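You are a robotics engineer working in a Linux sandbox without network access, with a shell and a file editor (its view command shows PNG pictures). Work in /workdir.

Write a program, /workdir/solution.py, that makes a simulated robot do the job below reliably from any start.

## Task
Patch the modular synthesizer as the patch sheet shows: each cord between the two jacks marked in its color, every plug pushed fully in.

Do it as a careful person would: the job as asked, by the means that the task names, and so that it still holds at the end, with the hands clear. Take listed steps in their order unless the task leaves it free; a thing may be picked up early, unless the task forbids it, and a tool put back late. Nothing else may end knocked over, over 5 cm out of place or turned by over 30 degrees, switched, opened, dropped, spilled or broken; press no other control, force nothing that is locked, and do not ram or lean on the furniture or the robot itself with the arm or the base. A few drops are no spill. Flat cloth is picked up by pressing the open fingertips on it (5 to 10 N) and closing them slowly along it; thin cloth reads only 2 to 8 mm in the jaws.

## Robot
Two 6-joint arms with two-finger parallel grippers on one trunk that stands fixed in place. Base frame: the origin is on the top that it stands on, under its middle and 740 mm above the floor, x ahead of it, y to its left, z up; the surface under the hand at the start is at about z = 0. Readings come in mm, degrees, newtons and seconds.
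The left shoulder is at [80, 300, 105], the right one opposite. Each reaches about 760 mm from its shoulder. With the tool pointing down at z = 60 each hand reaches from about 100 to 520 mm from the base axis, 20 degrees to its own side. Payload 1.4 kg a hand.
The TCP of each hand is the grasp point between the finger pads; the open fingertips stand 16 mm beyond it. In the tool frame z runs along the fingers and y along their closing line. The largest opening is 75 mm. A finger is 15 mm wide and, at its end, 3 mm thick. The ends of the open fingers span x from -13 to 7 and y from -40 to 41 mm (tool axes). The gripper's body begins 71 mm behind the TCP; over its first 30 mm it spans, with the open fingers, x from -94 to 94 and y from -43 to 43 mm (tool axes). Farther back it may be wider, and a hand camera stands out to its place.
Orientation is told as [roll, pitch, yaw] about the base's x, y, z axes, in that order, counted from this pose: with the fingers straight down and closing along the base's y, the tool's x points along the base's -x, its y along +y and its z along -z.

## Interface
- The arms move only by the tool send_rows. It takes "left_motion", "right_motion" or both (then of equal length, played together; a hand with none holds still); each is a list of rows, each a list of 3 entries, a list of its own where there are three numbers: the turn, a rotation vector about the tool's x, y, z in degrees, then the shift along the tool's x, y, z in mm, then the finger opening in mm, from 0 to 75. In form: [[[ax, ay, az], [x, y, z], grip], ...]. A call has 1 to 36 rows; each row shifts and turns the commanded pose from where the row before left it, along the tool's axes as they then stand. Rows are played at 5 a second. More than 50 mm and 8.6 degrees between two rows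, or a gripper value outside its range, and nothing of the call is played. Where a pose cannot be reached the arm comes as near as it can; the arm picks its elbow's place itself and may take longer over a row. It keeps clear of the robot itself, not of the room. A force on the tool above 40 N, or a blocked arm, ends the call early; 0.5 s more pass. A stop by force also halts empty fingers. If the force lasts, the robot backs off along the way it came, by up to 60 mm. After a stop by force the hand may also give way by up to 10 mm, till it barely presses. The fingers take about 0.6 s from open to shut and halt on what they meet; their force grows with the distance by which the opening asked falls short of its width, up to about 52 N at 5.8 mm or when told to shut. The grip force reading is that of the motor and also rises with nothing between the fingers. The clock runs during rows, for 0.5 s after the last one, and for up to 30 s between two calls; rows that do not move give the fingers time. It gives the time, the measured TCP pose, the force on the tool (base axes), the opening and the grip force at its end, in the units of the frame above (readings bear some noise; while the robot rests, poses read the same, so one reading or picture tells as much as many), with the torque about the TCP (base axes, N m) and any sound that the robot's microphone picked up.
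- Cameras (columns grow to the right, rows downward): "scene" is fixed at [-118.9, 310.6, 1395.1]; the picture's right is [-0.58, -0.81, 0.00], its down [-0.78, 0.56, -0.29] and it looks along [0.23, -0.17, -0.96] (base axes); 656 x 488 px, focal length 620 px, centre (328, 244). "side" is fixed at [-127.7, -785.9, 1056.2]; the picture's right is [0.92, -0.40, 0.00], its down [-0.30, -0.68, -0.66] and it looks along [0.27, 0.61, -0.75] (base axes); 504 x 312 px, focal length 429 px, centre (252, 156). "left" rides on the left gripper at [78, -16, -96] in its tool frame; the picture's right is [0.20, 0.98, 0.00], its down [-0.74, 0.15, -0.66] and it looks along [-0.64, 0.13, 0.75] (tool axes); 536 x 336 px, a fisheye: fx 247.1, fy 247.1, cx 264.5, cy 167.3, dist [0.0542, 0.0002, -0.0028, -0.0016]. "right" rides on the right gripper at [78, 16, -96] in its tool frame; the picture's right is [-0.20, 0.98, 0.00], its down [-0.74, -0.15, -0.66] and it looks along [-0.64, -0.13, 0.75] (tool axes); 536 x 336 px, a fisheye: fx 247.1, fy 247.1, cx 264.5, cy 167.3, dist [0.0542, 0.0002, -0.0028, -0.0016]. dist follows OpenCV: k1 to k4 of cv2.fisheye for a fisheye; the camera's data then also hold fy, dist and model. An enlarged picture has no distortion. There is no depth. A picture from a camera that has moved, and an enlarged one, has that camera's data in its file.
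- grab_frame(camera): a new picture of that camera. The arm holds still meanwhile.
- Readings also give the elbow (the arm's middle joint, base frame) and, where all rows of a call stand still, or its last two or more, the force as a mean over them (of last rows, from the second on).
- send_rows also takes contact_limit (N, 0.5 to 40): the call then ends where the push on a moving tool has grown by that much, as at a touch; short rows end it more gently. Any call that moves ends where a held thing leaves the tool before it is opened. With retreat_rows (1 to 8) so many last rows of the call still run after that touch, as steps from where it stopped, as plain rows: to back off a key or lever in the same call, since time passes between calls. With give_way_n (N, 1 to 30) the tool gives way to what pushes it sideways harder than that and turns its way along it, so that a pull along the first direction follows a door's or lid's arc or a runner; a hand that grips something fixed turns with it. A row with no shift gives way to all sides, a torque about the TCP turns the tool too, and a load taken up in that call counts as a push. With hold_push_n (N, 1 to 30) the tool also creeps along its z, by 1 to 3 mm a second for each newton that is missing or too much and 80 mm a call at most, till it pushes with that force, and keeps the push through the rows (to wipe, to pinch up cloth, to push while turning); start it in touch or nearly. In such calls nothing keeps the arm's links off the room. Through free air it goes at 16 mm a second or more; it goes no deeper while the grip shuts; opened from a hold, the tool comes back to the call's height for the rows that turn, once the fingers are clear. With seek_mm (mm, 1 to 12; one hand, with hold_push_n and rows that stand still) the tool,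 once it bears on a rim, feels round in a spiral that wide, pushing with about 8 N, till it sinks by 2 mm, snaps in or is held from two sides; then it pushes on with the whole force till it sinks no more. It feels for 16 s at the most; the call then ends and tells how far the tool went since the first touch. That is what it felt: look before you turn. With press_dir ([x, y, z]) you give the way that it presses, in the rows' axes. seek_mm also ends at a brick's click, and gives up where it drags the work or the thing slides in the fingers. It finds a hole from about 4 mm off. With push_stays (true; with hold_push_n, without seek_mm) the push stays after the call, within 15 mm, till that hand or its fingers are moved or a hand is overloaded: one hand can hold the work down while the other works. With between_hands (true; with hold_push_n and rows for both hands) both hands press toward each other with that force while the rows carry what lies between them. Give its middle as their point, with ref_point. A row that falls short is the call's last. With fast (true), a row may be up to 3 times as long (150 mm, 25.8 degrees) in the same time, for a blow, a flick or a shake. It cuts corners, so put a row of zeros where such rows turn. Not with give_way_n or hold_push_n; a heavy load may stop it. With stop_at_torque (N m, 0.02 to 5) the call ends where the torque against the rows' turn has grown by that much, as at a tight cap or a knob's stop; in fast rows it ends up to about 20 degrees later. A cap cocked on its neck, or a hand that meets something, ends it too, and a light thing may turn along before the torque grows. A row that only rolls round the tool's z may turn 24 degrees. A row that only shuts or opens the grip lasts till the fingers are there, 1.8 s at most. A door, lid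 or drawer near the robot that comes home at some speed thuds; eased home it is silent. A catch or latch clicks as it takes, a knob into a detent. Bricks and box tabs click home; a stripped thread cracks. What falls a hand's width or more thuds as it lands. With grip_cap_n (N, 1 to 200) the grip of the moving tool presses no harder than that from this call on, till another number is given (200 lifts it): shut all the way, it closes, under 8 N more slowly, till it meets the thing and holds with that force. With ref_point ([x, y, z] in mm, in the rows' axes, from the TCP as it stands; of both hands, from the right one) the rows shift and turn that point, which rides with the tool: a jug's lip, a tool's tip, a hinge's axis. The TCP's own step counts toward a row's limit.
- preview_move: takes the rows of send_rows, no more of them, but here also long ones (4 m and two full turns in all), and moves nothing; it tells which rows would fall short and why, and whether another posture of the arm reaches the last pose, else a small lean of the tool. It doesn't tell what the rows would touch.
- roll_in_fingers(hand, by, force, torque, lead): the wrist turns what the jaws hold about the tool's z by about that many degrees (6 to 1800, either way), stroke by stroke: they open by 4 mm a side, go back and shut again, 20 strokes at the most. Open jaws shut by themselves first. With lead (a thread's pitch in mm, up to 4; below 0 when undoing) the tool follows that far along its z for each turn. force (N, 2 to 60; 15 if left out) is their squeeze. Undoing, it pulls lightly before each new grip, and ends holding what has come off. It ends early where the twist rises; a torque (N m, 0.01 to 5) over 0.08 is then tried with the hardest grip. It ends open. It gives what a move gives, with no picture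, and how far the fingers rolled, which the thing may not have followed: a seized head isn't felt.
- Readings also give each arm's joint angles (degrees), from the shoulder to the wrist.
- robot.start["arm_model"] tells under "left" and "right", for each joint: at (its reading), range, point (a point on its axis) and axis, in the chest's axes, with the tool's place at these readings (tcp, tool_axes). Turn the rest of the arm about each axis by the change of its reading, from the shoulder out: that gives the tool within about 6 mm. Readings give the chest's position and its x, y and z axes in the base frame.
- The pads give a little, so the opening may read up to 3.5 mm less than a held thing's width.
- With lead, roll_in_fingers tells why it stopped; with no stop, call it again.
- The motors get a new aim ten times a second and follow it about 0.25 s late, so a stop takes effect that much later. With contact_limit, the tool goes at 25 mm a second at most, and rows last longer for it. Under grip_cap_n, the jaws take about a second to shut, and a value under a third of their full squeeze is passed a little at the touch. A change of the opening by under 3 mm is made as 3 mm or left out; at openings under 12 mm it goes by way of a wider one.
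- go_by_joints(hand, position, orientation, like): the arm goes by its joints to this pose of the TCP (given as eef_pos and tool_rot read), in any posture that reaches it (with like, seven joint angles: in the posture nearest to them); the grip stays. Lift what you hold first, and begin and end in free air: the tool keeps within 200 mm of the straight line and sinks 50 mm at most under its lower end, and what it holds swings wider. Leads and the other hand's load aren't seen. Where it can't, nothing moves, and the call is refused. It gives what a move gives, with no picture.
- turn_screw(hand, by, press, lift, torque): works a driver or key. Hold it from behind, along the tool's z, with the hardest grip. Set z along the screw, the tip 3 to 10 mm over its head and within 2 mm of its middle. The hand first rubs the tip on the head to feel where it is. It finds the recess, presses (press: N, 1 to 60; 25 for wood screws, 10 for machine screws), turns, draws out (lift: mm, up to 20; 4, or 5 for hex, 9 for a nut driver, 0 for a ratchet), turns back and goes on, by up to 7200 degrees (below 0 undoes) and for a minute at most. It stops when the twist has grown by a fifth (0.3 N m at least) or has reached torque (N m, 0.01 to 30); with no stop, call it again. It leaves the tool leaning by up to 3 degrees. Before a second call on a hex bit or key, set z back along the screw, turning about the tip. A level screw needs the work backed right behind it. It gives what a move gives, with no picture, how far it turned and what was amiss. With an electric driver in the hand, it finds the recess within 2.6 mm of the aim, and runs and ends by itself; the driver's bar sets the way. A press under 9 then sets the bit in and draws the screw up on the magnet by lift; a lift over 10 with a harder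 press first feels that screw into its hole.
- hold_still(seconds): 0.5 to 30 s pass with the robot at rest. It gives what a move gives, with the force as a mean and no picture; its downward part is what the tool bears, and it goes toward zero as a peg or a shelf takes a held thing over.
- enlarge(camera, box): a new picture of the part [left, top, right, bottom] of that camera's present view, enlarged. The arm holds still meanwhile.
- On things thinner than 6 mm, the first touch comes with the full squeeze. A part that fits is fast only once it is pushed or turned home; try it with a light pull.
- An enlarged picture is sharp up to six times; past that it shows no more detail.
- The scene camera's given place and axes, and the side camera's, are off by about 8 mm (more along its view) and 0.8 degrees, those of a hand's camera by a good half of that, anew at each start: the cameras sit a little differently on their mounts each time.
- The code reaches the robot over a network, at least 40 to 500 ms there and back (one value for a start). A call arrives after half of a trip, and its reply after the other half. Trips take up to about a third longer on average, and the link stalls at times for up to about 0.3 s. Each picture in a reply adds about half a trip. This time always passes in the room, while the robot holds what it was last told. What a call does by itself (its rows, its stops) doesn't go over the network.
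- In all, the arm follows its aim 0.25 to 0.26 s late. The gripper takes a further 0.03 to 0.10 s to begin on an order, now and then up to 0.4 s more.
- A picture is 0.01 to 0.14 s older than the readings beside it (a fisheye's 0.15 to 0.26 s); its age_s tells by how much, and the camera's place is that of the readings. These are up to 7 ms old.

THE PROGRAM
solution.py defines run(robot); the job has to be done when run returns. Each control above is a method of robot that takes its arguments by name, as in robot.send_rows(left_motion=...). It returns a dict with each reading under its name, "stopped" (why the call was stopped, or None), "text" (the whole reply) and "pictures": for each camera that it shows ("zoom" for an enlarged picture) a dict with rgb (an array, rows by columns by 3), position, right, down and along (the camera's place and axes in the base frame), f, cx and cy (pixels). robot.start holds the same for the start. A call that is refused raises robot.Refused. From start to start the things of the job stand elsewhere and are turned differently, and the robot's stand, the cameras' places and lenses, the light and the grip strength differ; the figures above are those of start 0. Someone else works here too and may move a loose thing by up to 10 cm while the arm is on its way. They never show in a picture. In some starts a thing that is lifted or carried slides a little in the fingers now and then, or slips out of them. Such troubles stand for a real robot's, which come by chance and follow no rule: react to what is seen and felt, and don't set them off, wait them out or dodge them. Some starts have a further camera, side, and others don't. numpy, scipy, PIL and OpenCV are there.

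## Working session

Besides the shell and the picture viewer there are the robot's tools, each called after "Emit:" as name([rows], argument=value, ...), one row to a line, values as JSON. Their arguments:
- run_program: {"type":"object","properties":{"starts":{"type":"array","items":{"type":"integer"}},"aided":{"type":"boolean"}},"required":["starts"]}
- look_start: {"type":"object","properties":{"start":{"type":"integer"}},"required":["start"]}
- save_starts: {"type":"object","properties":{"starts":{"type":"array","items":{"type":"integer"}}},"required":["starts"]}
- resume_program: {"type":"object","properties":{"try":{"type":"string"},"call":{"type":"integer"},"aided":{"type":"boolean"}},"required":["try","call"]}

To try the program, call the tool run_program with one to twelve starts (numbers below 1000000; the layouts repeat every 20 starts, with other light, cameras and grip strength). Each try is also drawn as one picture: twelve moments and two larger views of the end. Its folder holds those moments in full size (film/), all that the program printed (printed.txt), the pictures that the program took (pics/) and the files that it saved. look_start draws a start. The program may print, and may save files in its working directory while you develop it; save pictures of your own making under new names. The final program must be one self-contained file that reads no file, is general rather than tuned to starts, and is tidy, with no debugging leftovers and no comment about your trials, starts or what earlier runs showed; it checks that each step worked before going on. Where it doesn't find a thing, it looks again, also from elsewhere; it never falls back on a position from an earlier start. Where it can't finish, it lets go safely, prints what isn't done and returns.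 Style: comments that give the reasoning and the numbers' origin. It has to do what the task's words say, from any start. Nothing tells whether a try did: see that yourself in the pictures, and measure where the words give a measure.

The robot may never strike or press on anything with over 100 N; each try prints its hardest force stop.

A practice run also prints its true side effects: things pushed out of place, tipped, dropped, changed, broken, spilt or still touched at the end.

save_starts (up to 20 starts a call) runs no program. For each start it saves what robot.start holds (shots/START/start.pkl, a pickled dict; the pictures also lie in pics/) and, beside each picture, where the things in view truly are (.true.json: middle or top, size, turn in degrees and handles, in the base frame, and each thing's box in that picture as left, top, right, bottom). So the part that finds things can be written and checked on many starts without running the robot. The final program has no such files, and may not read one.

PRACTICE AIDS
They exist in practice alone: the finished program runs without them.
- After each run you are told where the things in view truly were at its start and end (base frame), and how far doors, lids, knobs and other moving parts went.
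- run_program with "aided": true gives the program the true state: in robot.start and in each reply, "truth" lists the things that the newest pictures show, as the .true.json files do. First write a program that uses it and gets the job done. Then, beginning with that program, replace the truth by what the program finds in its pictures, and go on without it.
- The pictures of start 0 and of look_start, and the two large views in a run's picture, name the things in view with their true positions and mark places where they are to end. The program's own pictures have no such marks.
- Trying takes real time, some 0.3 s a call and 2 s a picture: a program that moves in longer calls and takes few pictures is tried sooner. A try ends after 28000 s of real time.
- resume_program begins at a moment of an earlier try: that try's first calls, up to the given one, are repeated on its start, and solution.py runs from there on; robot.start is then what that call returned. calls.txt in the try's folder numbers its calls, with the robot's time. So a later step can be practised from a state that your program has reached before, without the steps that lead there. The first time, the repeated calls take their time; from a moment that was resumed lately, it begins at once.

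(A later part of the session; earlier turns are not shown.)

```bash
cd /workdir && cat m/c_plug.py m/d_sheet.py
```

```text
# ------------------------------------------------------------------------------------ the plugs
# A quarter-inch plug, measured from its tip: the shaft, a metal collar, the coloured barrel and
# a tapered strain relief. Collar and barrel are equally thick.

COLLAR, BARREL, MIDDLE, RELIEF, PLUG_END = 30.0, 38.5, 50.0, 61.0, 72.0
SHAFT_RADIUS, BARREL_RADIUS = 3.175, 7.0
# Each colour's range of hue, and the saturation that the beige mat itself shows in that range.
COLOURS = {'red': (-15, 11, 0.1), 'orange': (19, 35, 0.3), 'yellow': (42, 66, 0.25),
           'green': (90, 155, 0.1), 'blue': (200, 240, 0.1), 'purple': (255, 310, 0.1)}


def colourfulness(rgb, colour):
    """How strongly each pixel shows this colour, from 0 to about 0.7."""
    low, high, floor = COLOURS[colour]
    red, green, blue = cv2.split(rgb.astype(np.float32))
    # In glare the red of orange is cut off. It would pass for yellow, which has less blue in it.
    glare = np.clip((red - 238) / 12, 0, 1) * np.clip((blue / (green + 1) - 0.38) / 0.08, 0, 1)
    red += glare * (green < 245) * np.maximum(2 * green - blue - red, 0)
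    hue, saturation, value = cv2.split(cv2.cvtColor(np.dstack([red, green, blue]),
                                                    cv2.COLOR_RGB2HSV))
    beyond = np.abs(wrapped(hue - (low + high) / 2)) - (high - low) / 2
    saturation = saturation * value / (value + 12)  # the hue of a nearly black pixel is noise
    return np.clip(1 - beyond / 6, 0, 1) * np.maximum(saturation - floor, 0)


def tint_of(view, colour):
    if colour not in view.maps:
        view.maps[colour] = colourfulness(view.rgb, colour)
    return view.maps[colour]


@dataclass
class Plug:
    colour: str
    middle: np.ndarray  # of the barrel
    way: np.ndarray  # unit vector toward the tip
    score: float = 0.0

    def at(self, from_tip):
        return self.middle + np.multiply.outer(MIDDLE - np.asarray(from_tip, float), self.way)

    def is_like(self, other):
        return bool(self.colour == other.colour and norm(self.middle - other.middle) < 15
                    and self.way @ other.way > 0.7)

    def moved_along_sight(self, eye, by):
        """The pose that looks the same from the eye, with the tip so much farther along its way."""
        sight = self.at(0) - eye
        tip, sight = sight * (1 + by / (sight @ self.way)), unit(self.at(BARREL) - eye)
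        depth = np.sqrt(max(BARREL ** 2 - norm(np.cross(tip, sight)) ** 2, 0))
        way = unit(tip - sight * (tip @ sight - depth))
        return Plug(self.colour, eye + tip - MIDDLE * way, way, self.score)

    def seen_from(self, p, R):
        return Plug(self.colour, (self.middle - p) @ R, self.way @ R, self.score)

    def carried_by(self, p, R):
        return Plug(self.colour, p + R @ self.middle, R @ self.way, self.score)


def outline():
    """The plug's edges in pieces of five points, and whether each piece bounds the colour.

    A point is: distance from the tip, offset to the side, offset toward the camera, the same for
    an end face (whose far rim is the outline if it is turned to the camera), offset along the
    picture of the axis; then the outward direction, as to the side and along the axis.
    """
    pieces, t = [], np.linspace(0, 1, 5)

    def add(coloured, *columns):
        pieces.append((np.stack(np.broadcast_arrays(*columns), -1), coloured))

    for side in (-1, 1):
        for start in (3, 12, 21):
            add(False, start + 7 * t, side * SHAFT_RADIUS, 0, 0, 0, side, 0)
        add(False, COLLAR + 1 + 6 * t, side * BARREL_RADIUS, 0, 0, 0, side, 0)
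        for start in (BARREL + 1, MIDDLE):
            add(True, start + 10 * t, side * BARREL_RADIUS, 0, 0, 0, side, 0)
        angle = side * np.radians(40 * t)
        add(False, SHAFT_RADIUS, SHAFT_RADIUS * np.sin(angle), 0, 0, SHAFT_RADIUS * np.cos(angle),
            np.sin(angle), np.cos(angle))
        for start in (5, 35):
            angle = side * np.radians(start + 25 * t)
            add(True, BARREL, BARREL_RADIUS * np.sin(angle), BARREL_RADIUS * np.cos(angle),
                0, 0, 0, 1)
        angle = side * np.radians(42 + 22 * t)
        across, depth = BARREL_RADIUS * np.sin(angle), BARREL_RADIUS * np.cos(angle)
        add(False, COLLAR, across, 0, depth, 0, 0, 1)
        add(True, RELIEF, across, 0, -depth, 0, 0, -1)
    return np.concatenate([p for p, _ in pieces]), np.array([c for _, c in pieces])


OUTLINE, COLOURED = outline()
FLANKS = COLOURED & (OUTLINE[::5, 6] == 0)  # the barrel's sides, which fingers on it partly hide


def outline_points(view, middles, ways):
    """The outline's points and outward directions for many poses of a plug."""
    sight = unit(middles - view.p)
    facing = np.sum(sight * ways, -1, keepdims=True)
    side = unit(np.cross(ways, sight))
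    near, along = unit(facing * ways - sight), unit(ways - facing * sight)
    directions = np.stack([ways, side, near, near * np.sign(facing), along], 1)
    offsets = np.c_[MIDDLE - OUTLINE[:, 0], OUTLINE[:, 1:5]]
    return middles[:, None] + offsets @ directions, OUTLINE[:, 5:] @ np.stack([side, along], 1)


def edge_strengths(view, colour, middles, ways, width):
    """For many poses, the contrast across each piece of the outline, width mm to either side."""
    blur = round(max(0.6, 0.6 * width * view.f / norm(middles[0] - view.p)), 1)
    if blur not in view.maps:
        # The logarithm makes an edge in the gripper's shadow count as much as one in the light.
        view.maps[blur] = cv2.GaussianBlur(np.log(view.rgb + np.float32(20)) / 3, (0, 0), blur)
    if (colour, blur) not in view.maps:
        view.maps[colour, blur] = cv2.GaussianBlur(tint_of(view, colour), (0, 0), blur)
    points, outward = outline_points(view, middles, ways)
    inside, outside = points - width * outward, points + width * outward
    step = np.dstack([view.sample(layer, inside) - view.sample(layer, outside)
                      for layer in (view.maps[colour, blur], view.maps[blur])])
    step = step * (view.sees(inside) & view.sees(outside))[..., None]
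    step = step.reshape(len(middles), -1, 5, 4).mean(2)
    return np.where(COLOURED, step[..., 0], norm(step[..., 1:]))


def softened(strengths):
    """Roots keep a single strong edge from outvoting many weak ones."""
    return np.sign(strengths) * np.sqrt(np.abs(strengths) + 0.01) - 0.1


def outline_score(strengths, metal, flanks=1.0):
    return np.average(softened(strengths), -1, np.select([FLANKS, COLOURED], [flanks, 1], metal))


def fit_plug(views, guess, side, spread, widths, tries=600, flanks=1.0):
    """The pose near a guess whose outline fits the views best, by ever narrower random trials.

    spread is how far the guess may be off: in mm along the plug, toward side and across both,
    then in degrees toward side and across. widths go from coarse to fine.
    """
    side = unit(side - guess.way * (side @ guess.way))
    frame = np.array([guess.way, side, np.cross(guess.way, side)])
    rng, spread = np.random.default_rng(0), np.array(spread, float)
    mean, scatter = np.zeros(5), np.eye(5)
    for width in np.repeat(widths, 3):
        trials = rng.multivariate_normal(mean, scatter, tries)
        x = trials * spread
        middles, ways = guess.middle + x[:, :3] @ frame, heading(x[:, 3], x[:, 4]) @ frame
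        # At a coarse width the shaft's reflections would mislead, so the colour leads there.
        scores = np.mean([outline_score(edge_strengths(view, guess.colour, middles, ways, width),
                                        0.4 if width > 1 else 1.0, flanks) for view in views], 0)
        order = np.argsort(0.004 * (trials ** 2).sum(1) - scores)[:tries // 10]
        mean = trials[order[:tries // 30]].mean(0)
        scatter = 1.5 * np.cov(trials[order].T) + np.diag(np.minimum(
            0.25 * width * np.array([1, 1, 1, 2, 2]) / spread, 0.5) ** 2)
    best = order[:tries // 30]
    return Plug(guess.colour, middles[best].mean(0), unit(ways[best].mean(0)), scores[order[0]])


# Patches of a plug (from, to, offsets to the side) and what its colour counts there: the barrel,
# the strain relief, beside the relief, the shaft. These weights and those in likeness come from
# a logistic fit to labelled pictures.
PATCHES = [(42, 58, (-5, -2.5, 0, 2.5, 5), 9), (64, 72, (-1.5, 0, 1.5), 7), (65, 71, (-8, 8), -6),
           (6, 26, (-1.5, 1.5), -11)]


def in_sight(view, colour, points):
    """For each point, 1 if it is in the picture and no cord of another colour covers it."""
    if (colour, 'others') not in view.maps:
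        others = np.max([tint_of(view, other) for other in COLOURS if other != colour], 0)
        view.maps[colour, 'others'] = np.clip((0.25 - others) / 0.1, 0, 1)
    return view.sample(view.maps[colour, 'others'], points)


def colouring(view, colour, middles, ways):
    """For many poses, how well the colour keeps to the barrel and the cord: 16 at best."""
    axes = np.stack([ways, unit(np.cross(ways, middles - view.p))], 1)
    total, level = 0, None
    for start, end, offsets, weight in PATCHES:
        points = middles[:, None] + np.array(list(itertools.product(
            MIDDLE - np.linspace(start, end, 6), offsets))) @ axes
        tints = view.sample(tint_of(view, colour), points)
        if level is None:  # a highlight halves the barrel's own saturation
            level = 0.5 * np.percentile(tints, 85, 1)[:, None] + 0.02
        washed_out = (view.sample(view.rgb, points)[..., :2] > [232, 212]).all(-1) & (tints < level)
        free = in_sight(view, colour, points) * ~washed_out
        # What is covered or lost in glare counts a little, as if it were half coloured.
        total += weight * np.average(free * np.minimum(tints / level, 1) + (1 - free) / 2, 1,
                                     0.1 + 0.9 * free)
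    return total


def likeness(view, plug):
    """The log odds that a plug is truly there: both its barrel and its metal have to show."""
    pose = plug.middle[None], plug.way[None]
    strengths = edge_strengths(view, plug.colour, *pose, 1.0)[0]
    free = in_sight(view, plug.colour, outline_points(view, *pose)[0]).reshape(-1, 5).mean(1)
    parts = [max((softened(strengths) * free)[part].sum() / (0.3 + 0.7 * free)[part].sum(), 0)
             for part in (COLOURED, ~COLOURED)]
    return 45 * np.sqrt(np.prod(parts)) + colouring(view, plug.colour, *pose)[0] - 21


def lying_plugs(view, colour, panel):
    """What may be plugs of a colour on the mat or the panel, with their likeness as the score."""
    per_mm = view.f / norm(view.at_height(view.size / 2, MAT_TOP) - view.p)
    # A barrel is a spot of colour that is wider than the cord and narrower than the table.
    spots = cv2.GaussianBlur(tint_of(view, colour), (0, 0), 4 * per_mm)
    spots -= cv2.GaussianBlur(spots, (0, 0), 12 * per_mm)
    highest = cv2.dilate(spots, np.ones((int(14 * per_mm) | 1,) * 2))
    peaks = sorted(np.argwhere((spots == highest) & (spots > 0.01)), key=lambda p: -spots[tuple(p)])
    along, across, azimuth = np.mgrid[-4:7:4, -3:4:3, 0:360:10].reshape(3, -1)
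    ways, guesses = heading(azimuth), []
    shifts = along[:, None] * ways + across[:, None] * heading(azimuth + 90)
    for row, column in peaks[:16]:
        on_top, on_mat = (view.at_height([column, row], z + BARREL_RADIUS)
                          for z in (PANEL_TOP, MAT_TOP))
        if panel.local(on_mat)[0] > MAT_BACK + 30:  # the sheet has coloured spots too
            continue
        # Near the case's edge a spot may be on top of it or down beside it.
        inside = -panel.beside(on_top)
        for spot in [on_top] * int(inside > -2) + [on_mat] * int(inside < 8):
            middles = spot + shifts
            scores = 45 * outline_score(edge_strengths(view, colour, middles, ways, 2.5), 0.7) \
                + 0.5 * colouring(view, colour, middles, ways)
            turned = ways @ ways[scores.argmax()] < -0.7  # the other way round is tried as well
            guesses += [Plug(colour, middles[k], ways[k], scores[k])
                        for k in (scores.argmax(), np.where(turned, scores, -np.inf).argmax())]
    found = []
    for guess in sorted(guesses, key=lambda plug: -plug.score)[:5]:
        if guess.score > 8:
            plug = fit_plug([view], guess, np.cross(UP, guess.way), [3, 2, 1, 10, 10], (2, 1), 150)
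            sunk = max(-panel.distance(plug.at([2, 15, 30, 45, 60])).min(), 0)  # into the case
            plug.score = likeness(view, plug) - 0.4 * sunk
            # The wooden cheeks are orange too, and as wide as a barrel.
            sight = plug.middle + np.outer(np.arange(-8, 90, 4), unit(view.p - plug.middle))
            if panel.cheeks(sight).min() > 0.5 and view.sees(plug.at([15, 68])).all():
                found.append(plug)
    return found


def colour_share(view, plug):
    """How much of a standing plug shows its colour from above; a half if cords cover it."""
    points = plug.at([BARREL + 8, RELIEF])[:, None] + 4 * heading(np.arange(0, 360, 30))
    free = in_sight(view, plug.colour, points) > 0.5
    coloured = view.sample(tint_of(view, plug.colour), points) > 0.08
    return coloured[free].mean() if free.mean() > 0.5 else 0.5


def drawn_back(view, plug):
    """How far the barrel is seen behind this pose, along its axis; None if it isn't seen."""
    shifts = np.arange(-8, 26, 0.25)
    scores = outline_score(edge_strengths(view, plug.colour, plug.at(MIDDLE + shifts),
                                          np.tile(plug.way, (len(shifts), 1)), 0.8), 0.0)
    return shifts[scores.argmax()] if scores.max() > 0.12 else None


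# ------------------------------------------------------------------------------------ the sheet
# It leans back by 30 degrees behind the mat and draws the sixteen jacks as the panel has them:
# a coloured disc where a plug belongs, else a small dark dot. Places as measured on it, from the
# middle of the front row's drawing, with their heights over the table.

SHEET_DOTS = np.array([[25.0 * row, 168.0 - 48 * column, 103.0 + 43 * row]
                       for row in (0, 1) for column in range(8)])


def read_sheet(view, panel):
    """{colour: [jack, jack]} and where the sheet stands, or None if this view doesn't tell."""
    per_mm = view.f / norm(panel.world([370, 0, 60]) - view.p)
    image = view.rgb.astype(np.float32)
    paper = cv2.morphologyEx(image, cv2.MORPH_CLOSE, np.ones((int(24 * per_mm) | 1,) * 2))
    ink = (1 - (image / (paper + 1)).min(2)) * (paper.min(2) > 0.6 * paper.max(2))
    spots = cv2.GaussianBlur(ink, (0, 0), 2.5 * per_mm) - cv2.GaussianBlur(ink, (0, 0), 9 * per_mm)

    def search(xs, ys, yaws):
        shifts = np.array([[x, y, -PANEL_TOP] for x in xs for y in ys])
        best = -np.inf, None, None
        for yaw in yaws:
            dots = panel.world(shifts[:, None] + SHEET_DOTS @ turn(yaw * UP).T)
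            # Every dot has to be there, so a strong one doesn't make up for a missing one.
            score = np.tanh(view.sample(spots, dots) / 0.2).mean(1)
            if score.max() > best[0]:
                best = score.max(), (*shifts[score.argmax(), :2], yaw), dots[score.argmax()]
        return best

    _, (x, y, yaw), _ = search(np.arange(280, 500, 4), np.arange(-260, 260, 4), range(-30, 31, 2))
    near = np.arange(-4, 4.1, 1)
    score, _, dots = search(x + near, y + near, yaw + near / 3)
    if score < 0.6 or not view.sees(dots, 3).all():
        return None
    # Within 4 mm of a dot's middle a disc is all colour, while a line drawn across is not.
    on_sheet = np.array([unit(dots[0] - dots[1]), unit(dots[8] - dots[0])])
    patches = dots[:, None] + np.mgrid[-4:5, -4:5].reshape(2, -1).T @ on_sheet
    tints = np.array([np.median(view.sample(tint_of(view, colour), patches), 1)
                      for colour in COLOURS])
    patch = {}
    for jack in np.flatnonzero(tints.max(0) > 0.1):
        patch.setdefault(list(COLOURS)[tints[:, jack].argmax()], []).append(int(jack))
    unused = np.delete(view.sample(image.max(2) / (paper.max(2) + 1), patches).min(1),
                       sum(patch.values(), []))
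    if not patch or any(len(jacks) != 2 for jacks in patch.values()) or (unused > 0.6).any():
        return None
    return patch, dots
```

```bash
cd /workdir && grep -n -i "refus" runs/026_start510/calls.txt | head -5; grep -m6 -B6 "TEXT" runs/026_start510/log.txt | cut -c1-420 | tail -30; grep -h TEXT runs/02[346]_*/log.txt | sed 's/^ *[0-9]* //; s/[0-9.]\+/N/g' | cut -c1-330 | sort | uniq -c | sort -rn | head -12
```

```text
1702      held 82 [-10  12] -0,-1 a31 s0.22 w12.0 a64 T[39]/36
1711      held 83 [-10  13] -0,-1 a32 s0.24 w12.0 a31 
1721   1.5>4
1722   1.2>4
1724   1.9>3
1726   2.6>1
1726 TEXT ['stopped in row 4 (right hand): the held thing left the tool; the commanded pose is now the measured one']
--
2498      held 143 [-7  9] 1,0 a19 s0.28 w13.4 a22 
2508   1.5>26
2510   2.2>21
2511   2.6>14
2513   2.7>9
2515   3.0>6
2515 TEXT ['stopped in row 2 (left hand): the held thing left the tool; the commanded pose is now the measured one']
--
2790 SURVEY 161 6/6 o[167 333 -45] az267 r4 z8 o[ 68 326 -45] az32 r-1 z8 real 3083
2790  pick l 
2810      fit 162 o[167 331 -41] az270 r-6 s0.29 [1, 1]
2810   close 163 o[170 367 -45] az295 r6 z-6 o[166 331 -45] az268 r-5 z2
2810   close 164 o[167 332 -45] az271 r-4 z1 o[167 332 -45] az88 r0 z-5
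2816      fit 165 o[172 334 -41] az268 r-6 s0.12 [0]
2825 TEXT ['stopped in row 4 (left hand): the held thing left the tool; the commanded pose is now the measured one']
2828 !! Trying again: the left arm stopped (stopped in row 4 (left hand): the held thing left the tool; the commanded pose is now the measured one). 166
2840 SURVEY 167 6/6 o[ 68 327 -45] az29 r-1 z7 o[183 336 -45] az269 r-2 z6 real 3126
2840  pick l 
2860      fit 168 o[182 335 -42] az270 r-4 s0.25 [5, 1]
2865      fit 169 o[177 331 -41] az277 r-3 s0.13 [0]
2875 TEXT ['stopped in row 4 (left hand): the held thing left the tool; the commanded pose is now the measured one']
     59 TEXT ['left hand out of reach, approached as far as the arm can: row N (row N: joint N at its end (N is at the shoulder); short by N mm and N degrees)', 'stops so far: N']
     13 TEXT ['stops so far: N, the hardest at N N', 'stopped in row N (left hand): the held thing left the tool; the commanded pose is now the measured one']
     12 TEXT ['stops so far: N, the hardest at N N', 'stopped in row N (left hand): the force on the tool passed its limit at N N (the readings are from after the stop); the commanded pose is now the measured one']
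      9 TEXT ['stops so far: N, the hardest at N N', 'stopped in row N (right hand): the held thing left the tool; the commanded pose is now the measured one']
      8 TEXT ['stopped in row N (left hand): the held thing left the tool; the commanded pose is now the measured one']
      2 TEXT ['stops so far: N, the hardest at N N', 'stopped in row N (right hand): the force on the tool passed its limit at N N (the readings are from after the stop); the commanded pose is now the measured one']
      2 TEXT ['left hand out of reach, approached as far as the arm can: row N (row N: joint N at its end (N is at the shoulder); short by N mm and N degrees)', 'stops so far: N, the hardest at N N']
      1 TEXT ['stops so far: N, the hardest at N N', 'stopped in row N (left hand): the arm was blocked (hand on something outside); the commanded pose is now the measured one']
      1 TEXT ['stops so far: N', 'stopped in row N (left hand): the arm was blocked; the commanded pose is now the measured one']
      1 TEXT ['stops so far: N', 'stopped in row N (left hand): the arm was blocked (hand on something outside); the commanded pose is now the measured one']
      1 TEXT ['stopped in row N (right hand): the held thing left the tool; the commanded pose is now the measured one']
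      1 TEXT ['left hand out of reach, approached as far as the arm can: row N (row N: joint N at its end (N is at the shoulder); short by N mm and N degrees)']
```

```bash
cd /workdir && grep -m3 -B12 "out of reach, appr" runs/026_start510/log.txt | cut -c1-330; grep -h "blocked" runs/02[346]_*/log.txt | cut -c1-200; grep -l "out of reach, appr" runs/02[346]_*/log.txt
```

```text
 506 TEXT ['stops so far: 1', 'stopped in row 6 (left hand): the arm was blocked; the commanded pose is now the measured one']
 510 !! Trying again: the left arm stopped (stopped in row 6 (left hand): the arm was blocked; the commanded pose is now the measured one). 23
 903 TEXT ['stops so far: 3, the hardest at 40 N', 'stopped in row 6 (left hand): the arm was blocked (hand on something outside); the commanded pose is now the measured one']
 906 !! Trying again: the left arm stopped (stopped in row 6 (left hand): the arm was blocked (hand on something outside); the commanded pose is now the measured one). 55
1487 TEXT ['stops so far: 1', 'stopped in row 4 (left hand): the arm was blocked (hand on something outside); the commanded pose is now the measured one']
1489 !! Trying again: the left arm stopped (stopped in row 4 (left hand): the arm was blocked (hand on something outside); the commanded pose is now the measured one). 74
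runs/024_start308/log.txt
runs/024_start315/log.txt
runs/026_start500/log.txt
runs/026_start507/log.txt
```

```bash
cd /workdir && for r in 024_start308 024_start315 026_start500 026_start507; do echo == $r $(grep -c "out of reach, appr" runs/$r/log.txt); grep -m1 -B9 -A5 "out of reach, appr" runs/$r/log.txt | cut -c1-260; done
```

```text
== 024_start308 1
1543    back 4.0 73
1543 !! Trying again: the plug is not home in back jack 5. 74
1556 SURVEY 75 9/9 y[12 -7  7] az132 r-7 z3 real 1513
1556  pick l 
1585      fit 76 y[15 -6  2] az136 r-4 s0.18 [0, -10]
1585   close 77 y[ 9 -4  7] az138 r18 z2 y[16 -8  7] az288 r11 z-5
1585   close 78 y[ 25 -24   7] az158 r-4 z-5 y[ 26 -19   7] az315 r-14 z-6 y[15 -6  7] az133 r-4 z-6
1591      fit 79 y[17 -5  2] az135 r-4 s0.13 [-9]
1606      held 80 [ 7 15] -1,-1 a33 s0.15 w11.8 a12 
1610 TEXT ["left hand out of reach, approached as far as the arm can: row 1 (row 1: the arm can't take that pose from this posture; short by 0.0 mm and 3.0 degrees)"]
1613 !! Trying again: the left arm stopped (fell short). 81
1625 SURVEY 82 9/9 y[ 22 -10   7] az304 r-5 z3 real 1595
1625  pick l back
1655      fit 83 y[18  0  8] az304 r-32 s0.22 [-21, -8]
1655   close 84
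== 024_start315 3
1309   GONE 0
1309 SURVEY 56 7/7 r[ 33 -36   7] az358 r-1 z12 real 1307
1309  pick l back
1329      fit 57 r[ 37 -35   3] az357 r2 s0.46 [15, 16]
1334      fit 58 r[ 37 -35   4] az358 r1 s0.35 [13]
1351      held 59 [-3  9] 0,-180 a-179 s0.00 w9.9 a-179 
1351 !! Trying again: the red plug is not in the fingers as it should be. 60
1351  lay left r[ 10 260 -45] az160 r0
1351    heard  pop
1366 TEXT ['left hand out of reach, approached as far as the arm can: row 2 (row 2: joint 4 at its end (1 is at the shoulder); short by 4.0 mm and 1.0 degrees)']
1373 !! Trying again: the left arm stopped (fell short). 61
1381   PANEL MOVED [243.7 287.2  61. ]
1381  inspect 10
1393    no bearings
1393    back None 62
== 026_start500 1
3471 !! Trying again: the orange plug has turned in the fingers. 249
3487 SURVEY 250 1/2 o[ 19 -79   6] az155 r-4 z5 real 4426
3499   close 251 o[ 36 -52   7] az186 r-10 z-2 o[118 -40   8] az233 r15 z2 o[ 34 -56   7] az51 r7 z2
3499  pick r 
3510      fit 252 o[ 17 -71   2] az164 r-15 s0.22 [-5, 1]
3510   close 253 o[ 18 -74   7] az162 r-9 z3 o[ 30 -81   7] az210 r-1 z-0
3510   close 254 o[ 16 -70   7] az162 r-9 z3 o[ 38 -73   6] az186 r-4 z-1 o[ 39 -70   7] az30 r-1 z-4 o[ 55 -72   7] az23 r-2 z-5
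3515      fit 255 o[ 21 -70   3] az161 r-15 s0.18 [-2]
3529      held 256 [ 1 11] 0,-0 a32 s0.06 w7.6 a31 
3533 TEXT ["right hand out of reach, approached as far as the arm can: row 1 (row 1: the arm can't take that pose from this posture; short by 0.0 mm and 3.0 degrees)", 'stops so far: 4, the hardest at 40 N']
3536 !! Trying again: the right arm stopped (fell short). 257
3547 SURVEY 258 1/2 o[ 15 -87   7] az219 r-16 z8 real 4514
3559   close 259 o[ -33 -203  -45] az141 r-12 z3 o[ 16 -75   7] az209 r-11 z-4
3559  pick r 
3570      fit 260 o[ -29 -203  -53] az144 r-15 s0.29 [2, 1]
== 026_start507 59
1453      held 72 [-3  6] 1,1 a66 s0.27 w12.9 a84 T[9]/9
1453  enter 3
1464    no bearings
1464   PANEL MOVED [296.4  -0.1  61. ]
1464    missed: the synthesizer has moved
1470 !! Trying again: the green plug would not go into front jack 4. 73
1472  lay left g[205 -30 -45] az260 r0
1487 TEXT ['stops so far: 1', 'stopped in row 4 (left hand): the arm was blocked (hand on something outside); the commanded pose is now the measured one']
1489 !! Trying again: the left arm stopped (stopped in row 4 (left hand): the arm was blocked (hand on something outside); the commanded pose is now the measured one). 74
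1489 TEXT ['left hand out of reach, approached as far as the arm can: row 1 (row 1: joint 4 at its end (1 is at the shoulder); short by 19.0 mm and 5.0 degrees)', 'stops so far: 1']
1491 !! Trying again: the left arm stopped (fell short). 75
1491 TEXT ['left hand out of reach, approached as far as the arm can: row 1 (row 1: joint 4 at its end (1 is at the shoulder); short by 20.0 mm and 5.0 degrees)', 'stops so far: 1']
1493 !! Trying again: the left arm stopped (fell short). 76
1493 TEXT ['left hand out of reach, approached as far as the arm can: row 1 (row 1: joint 4 at its end (1 is at the shoulder); short by 19.0 mm and 5.0 degrees)', 'stops so far: 1']
1495 !! Trying again: the left arm stopped (fell short). 77
```

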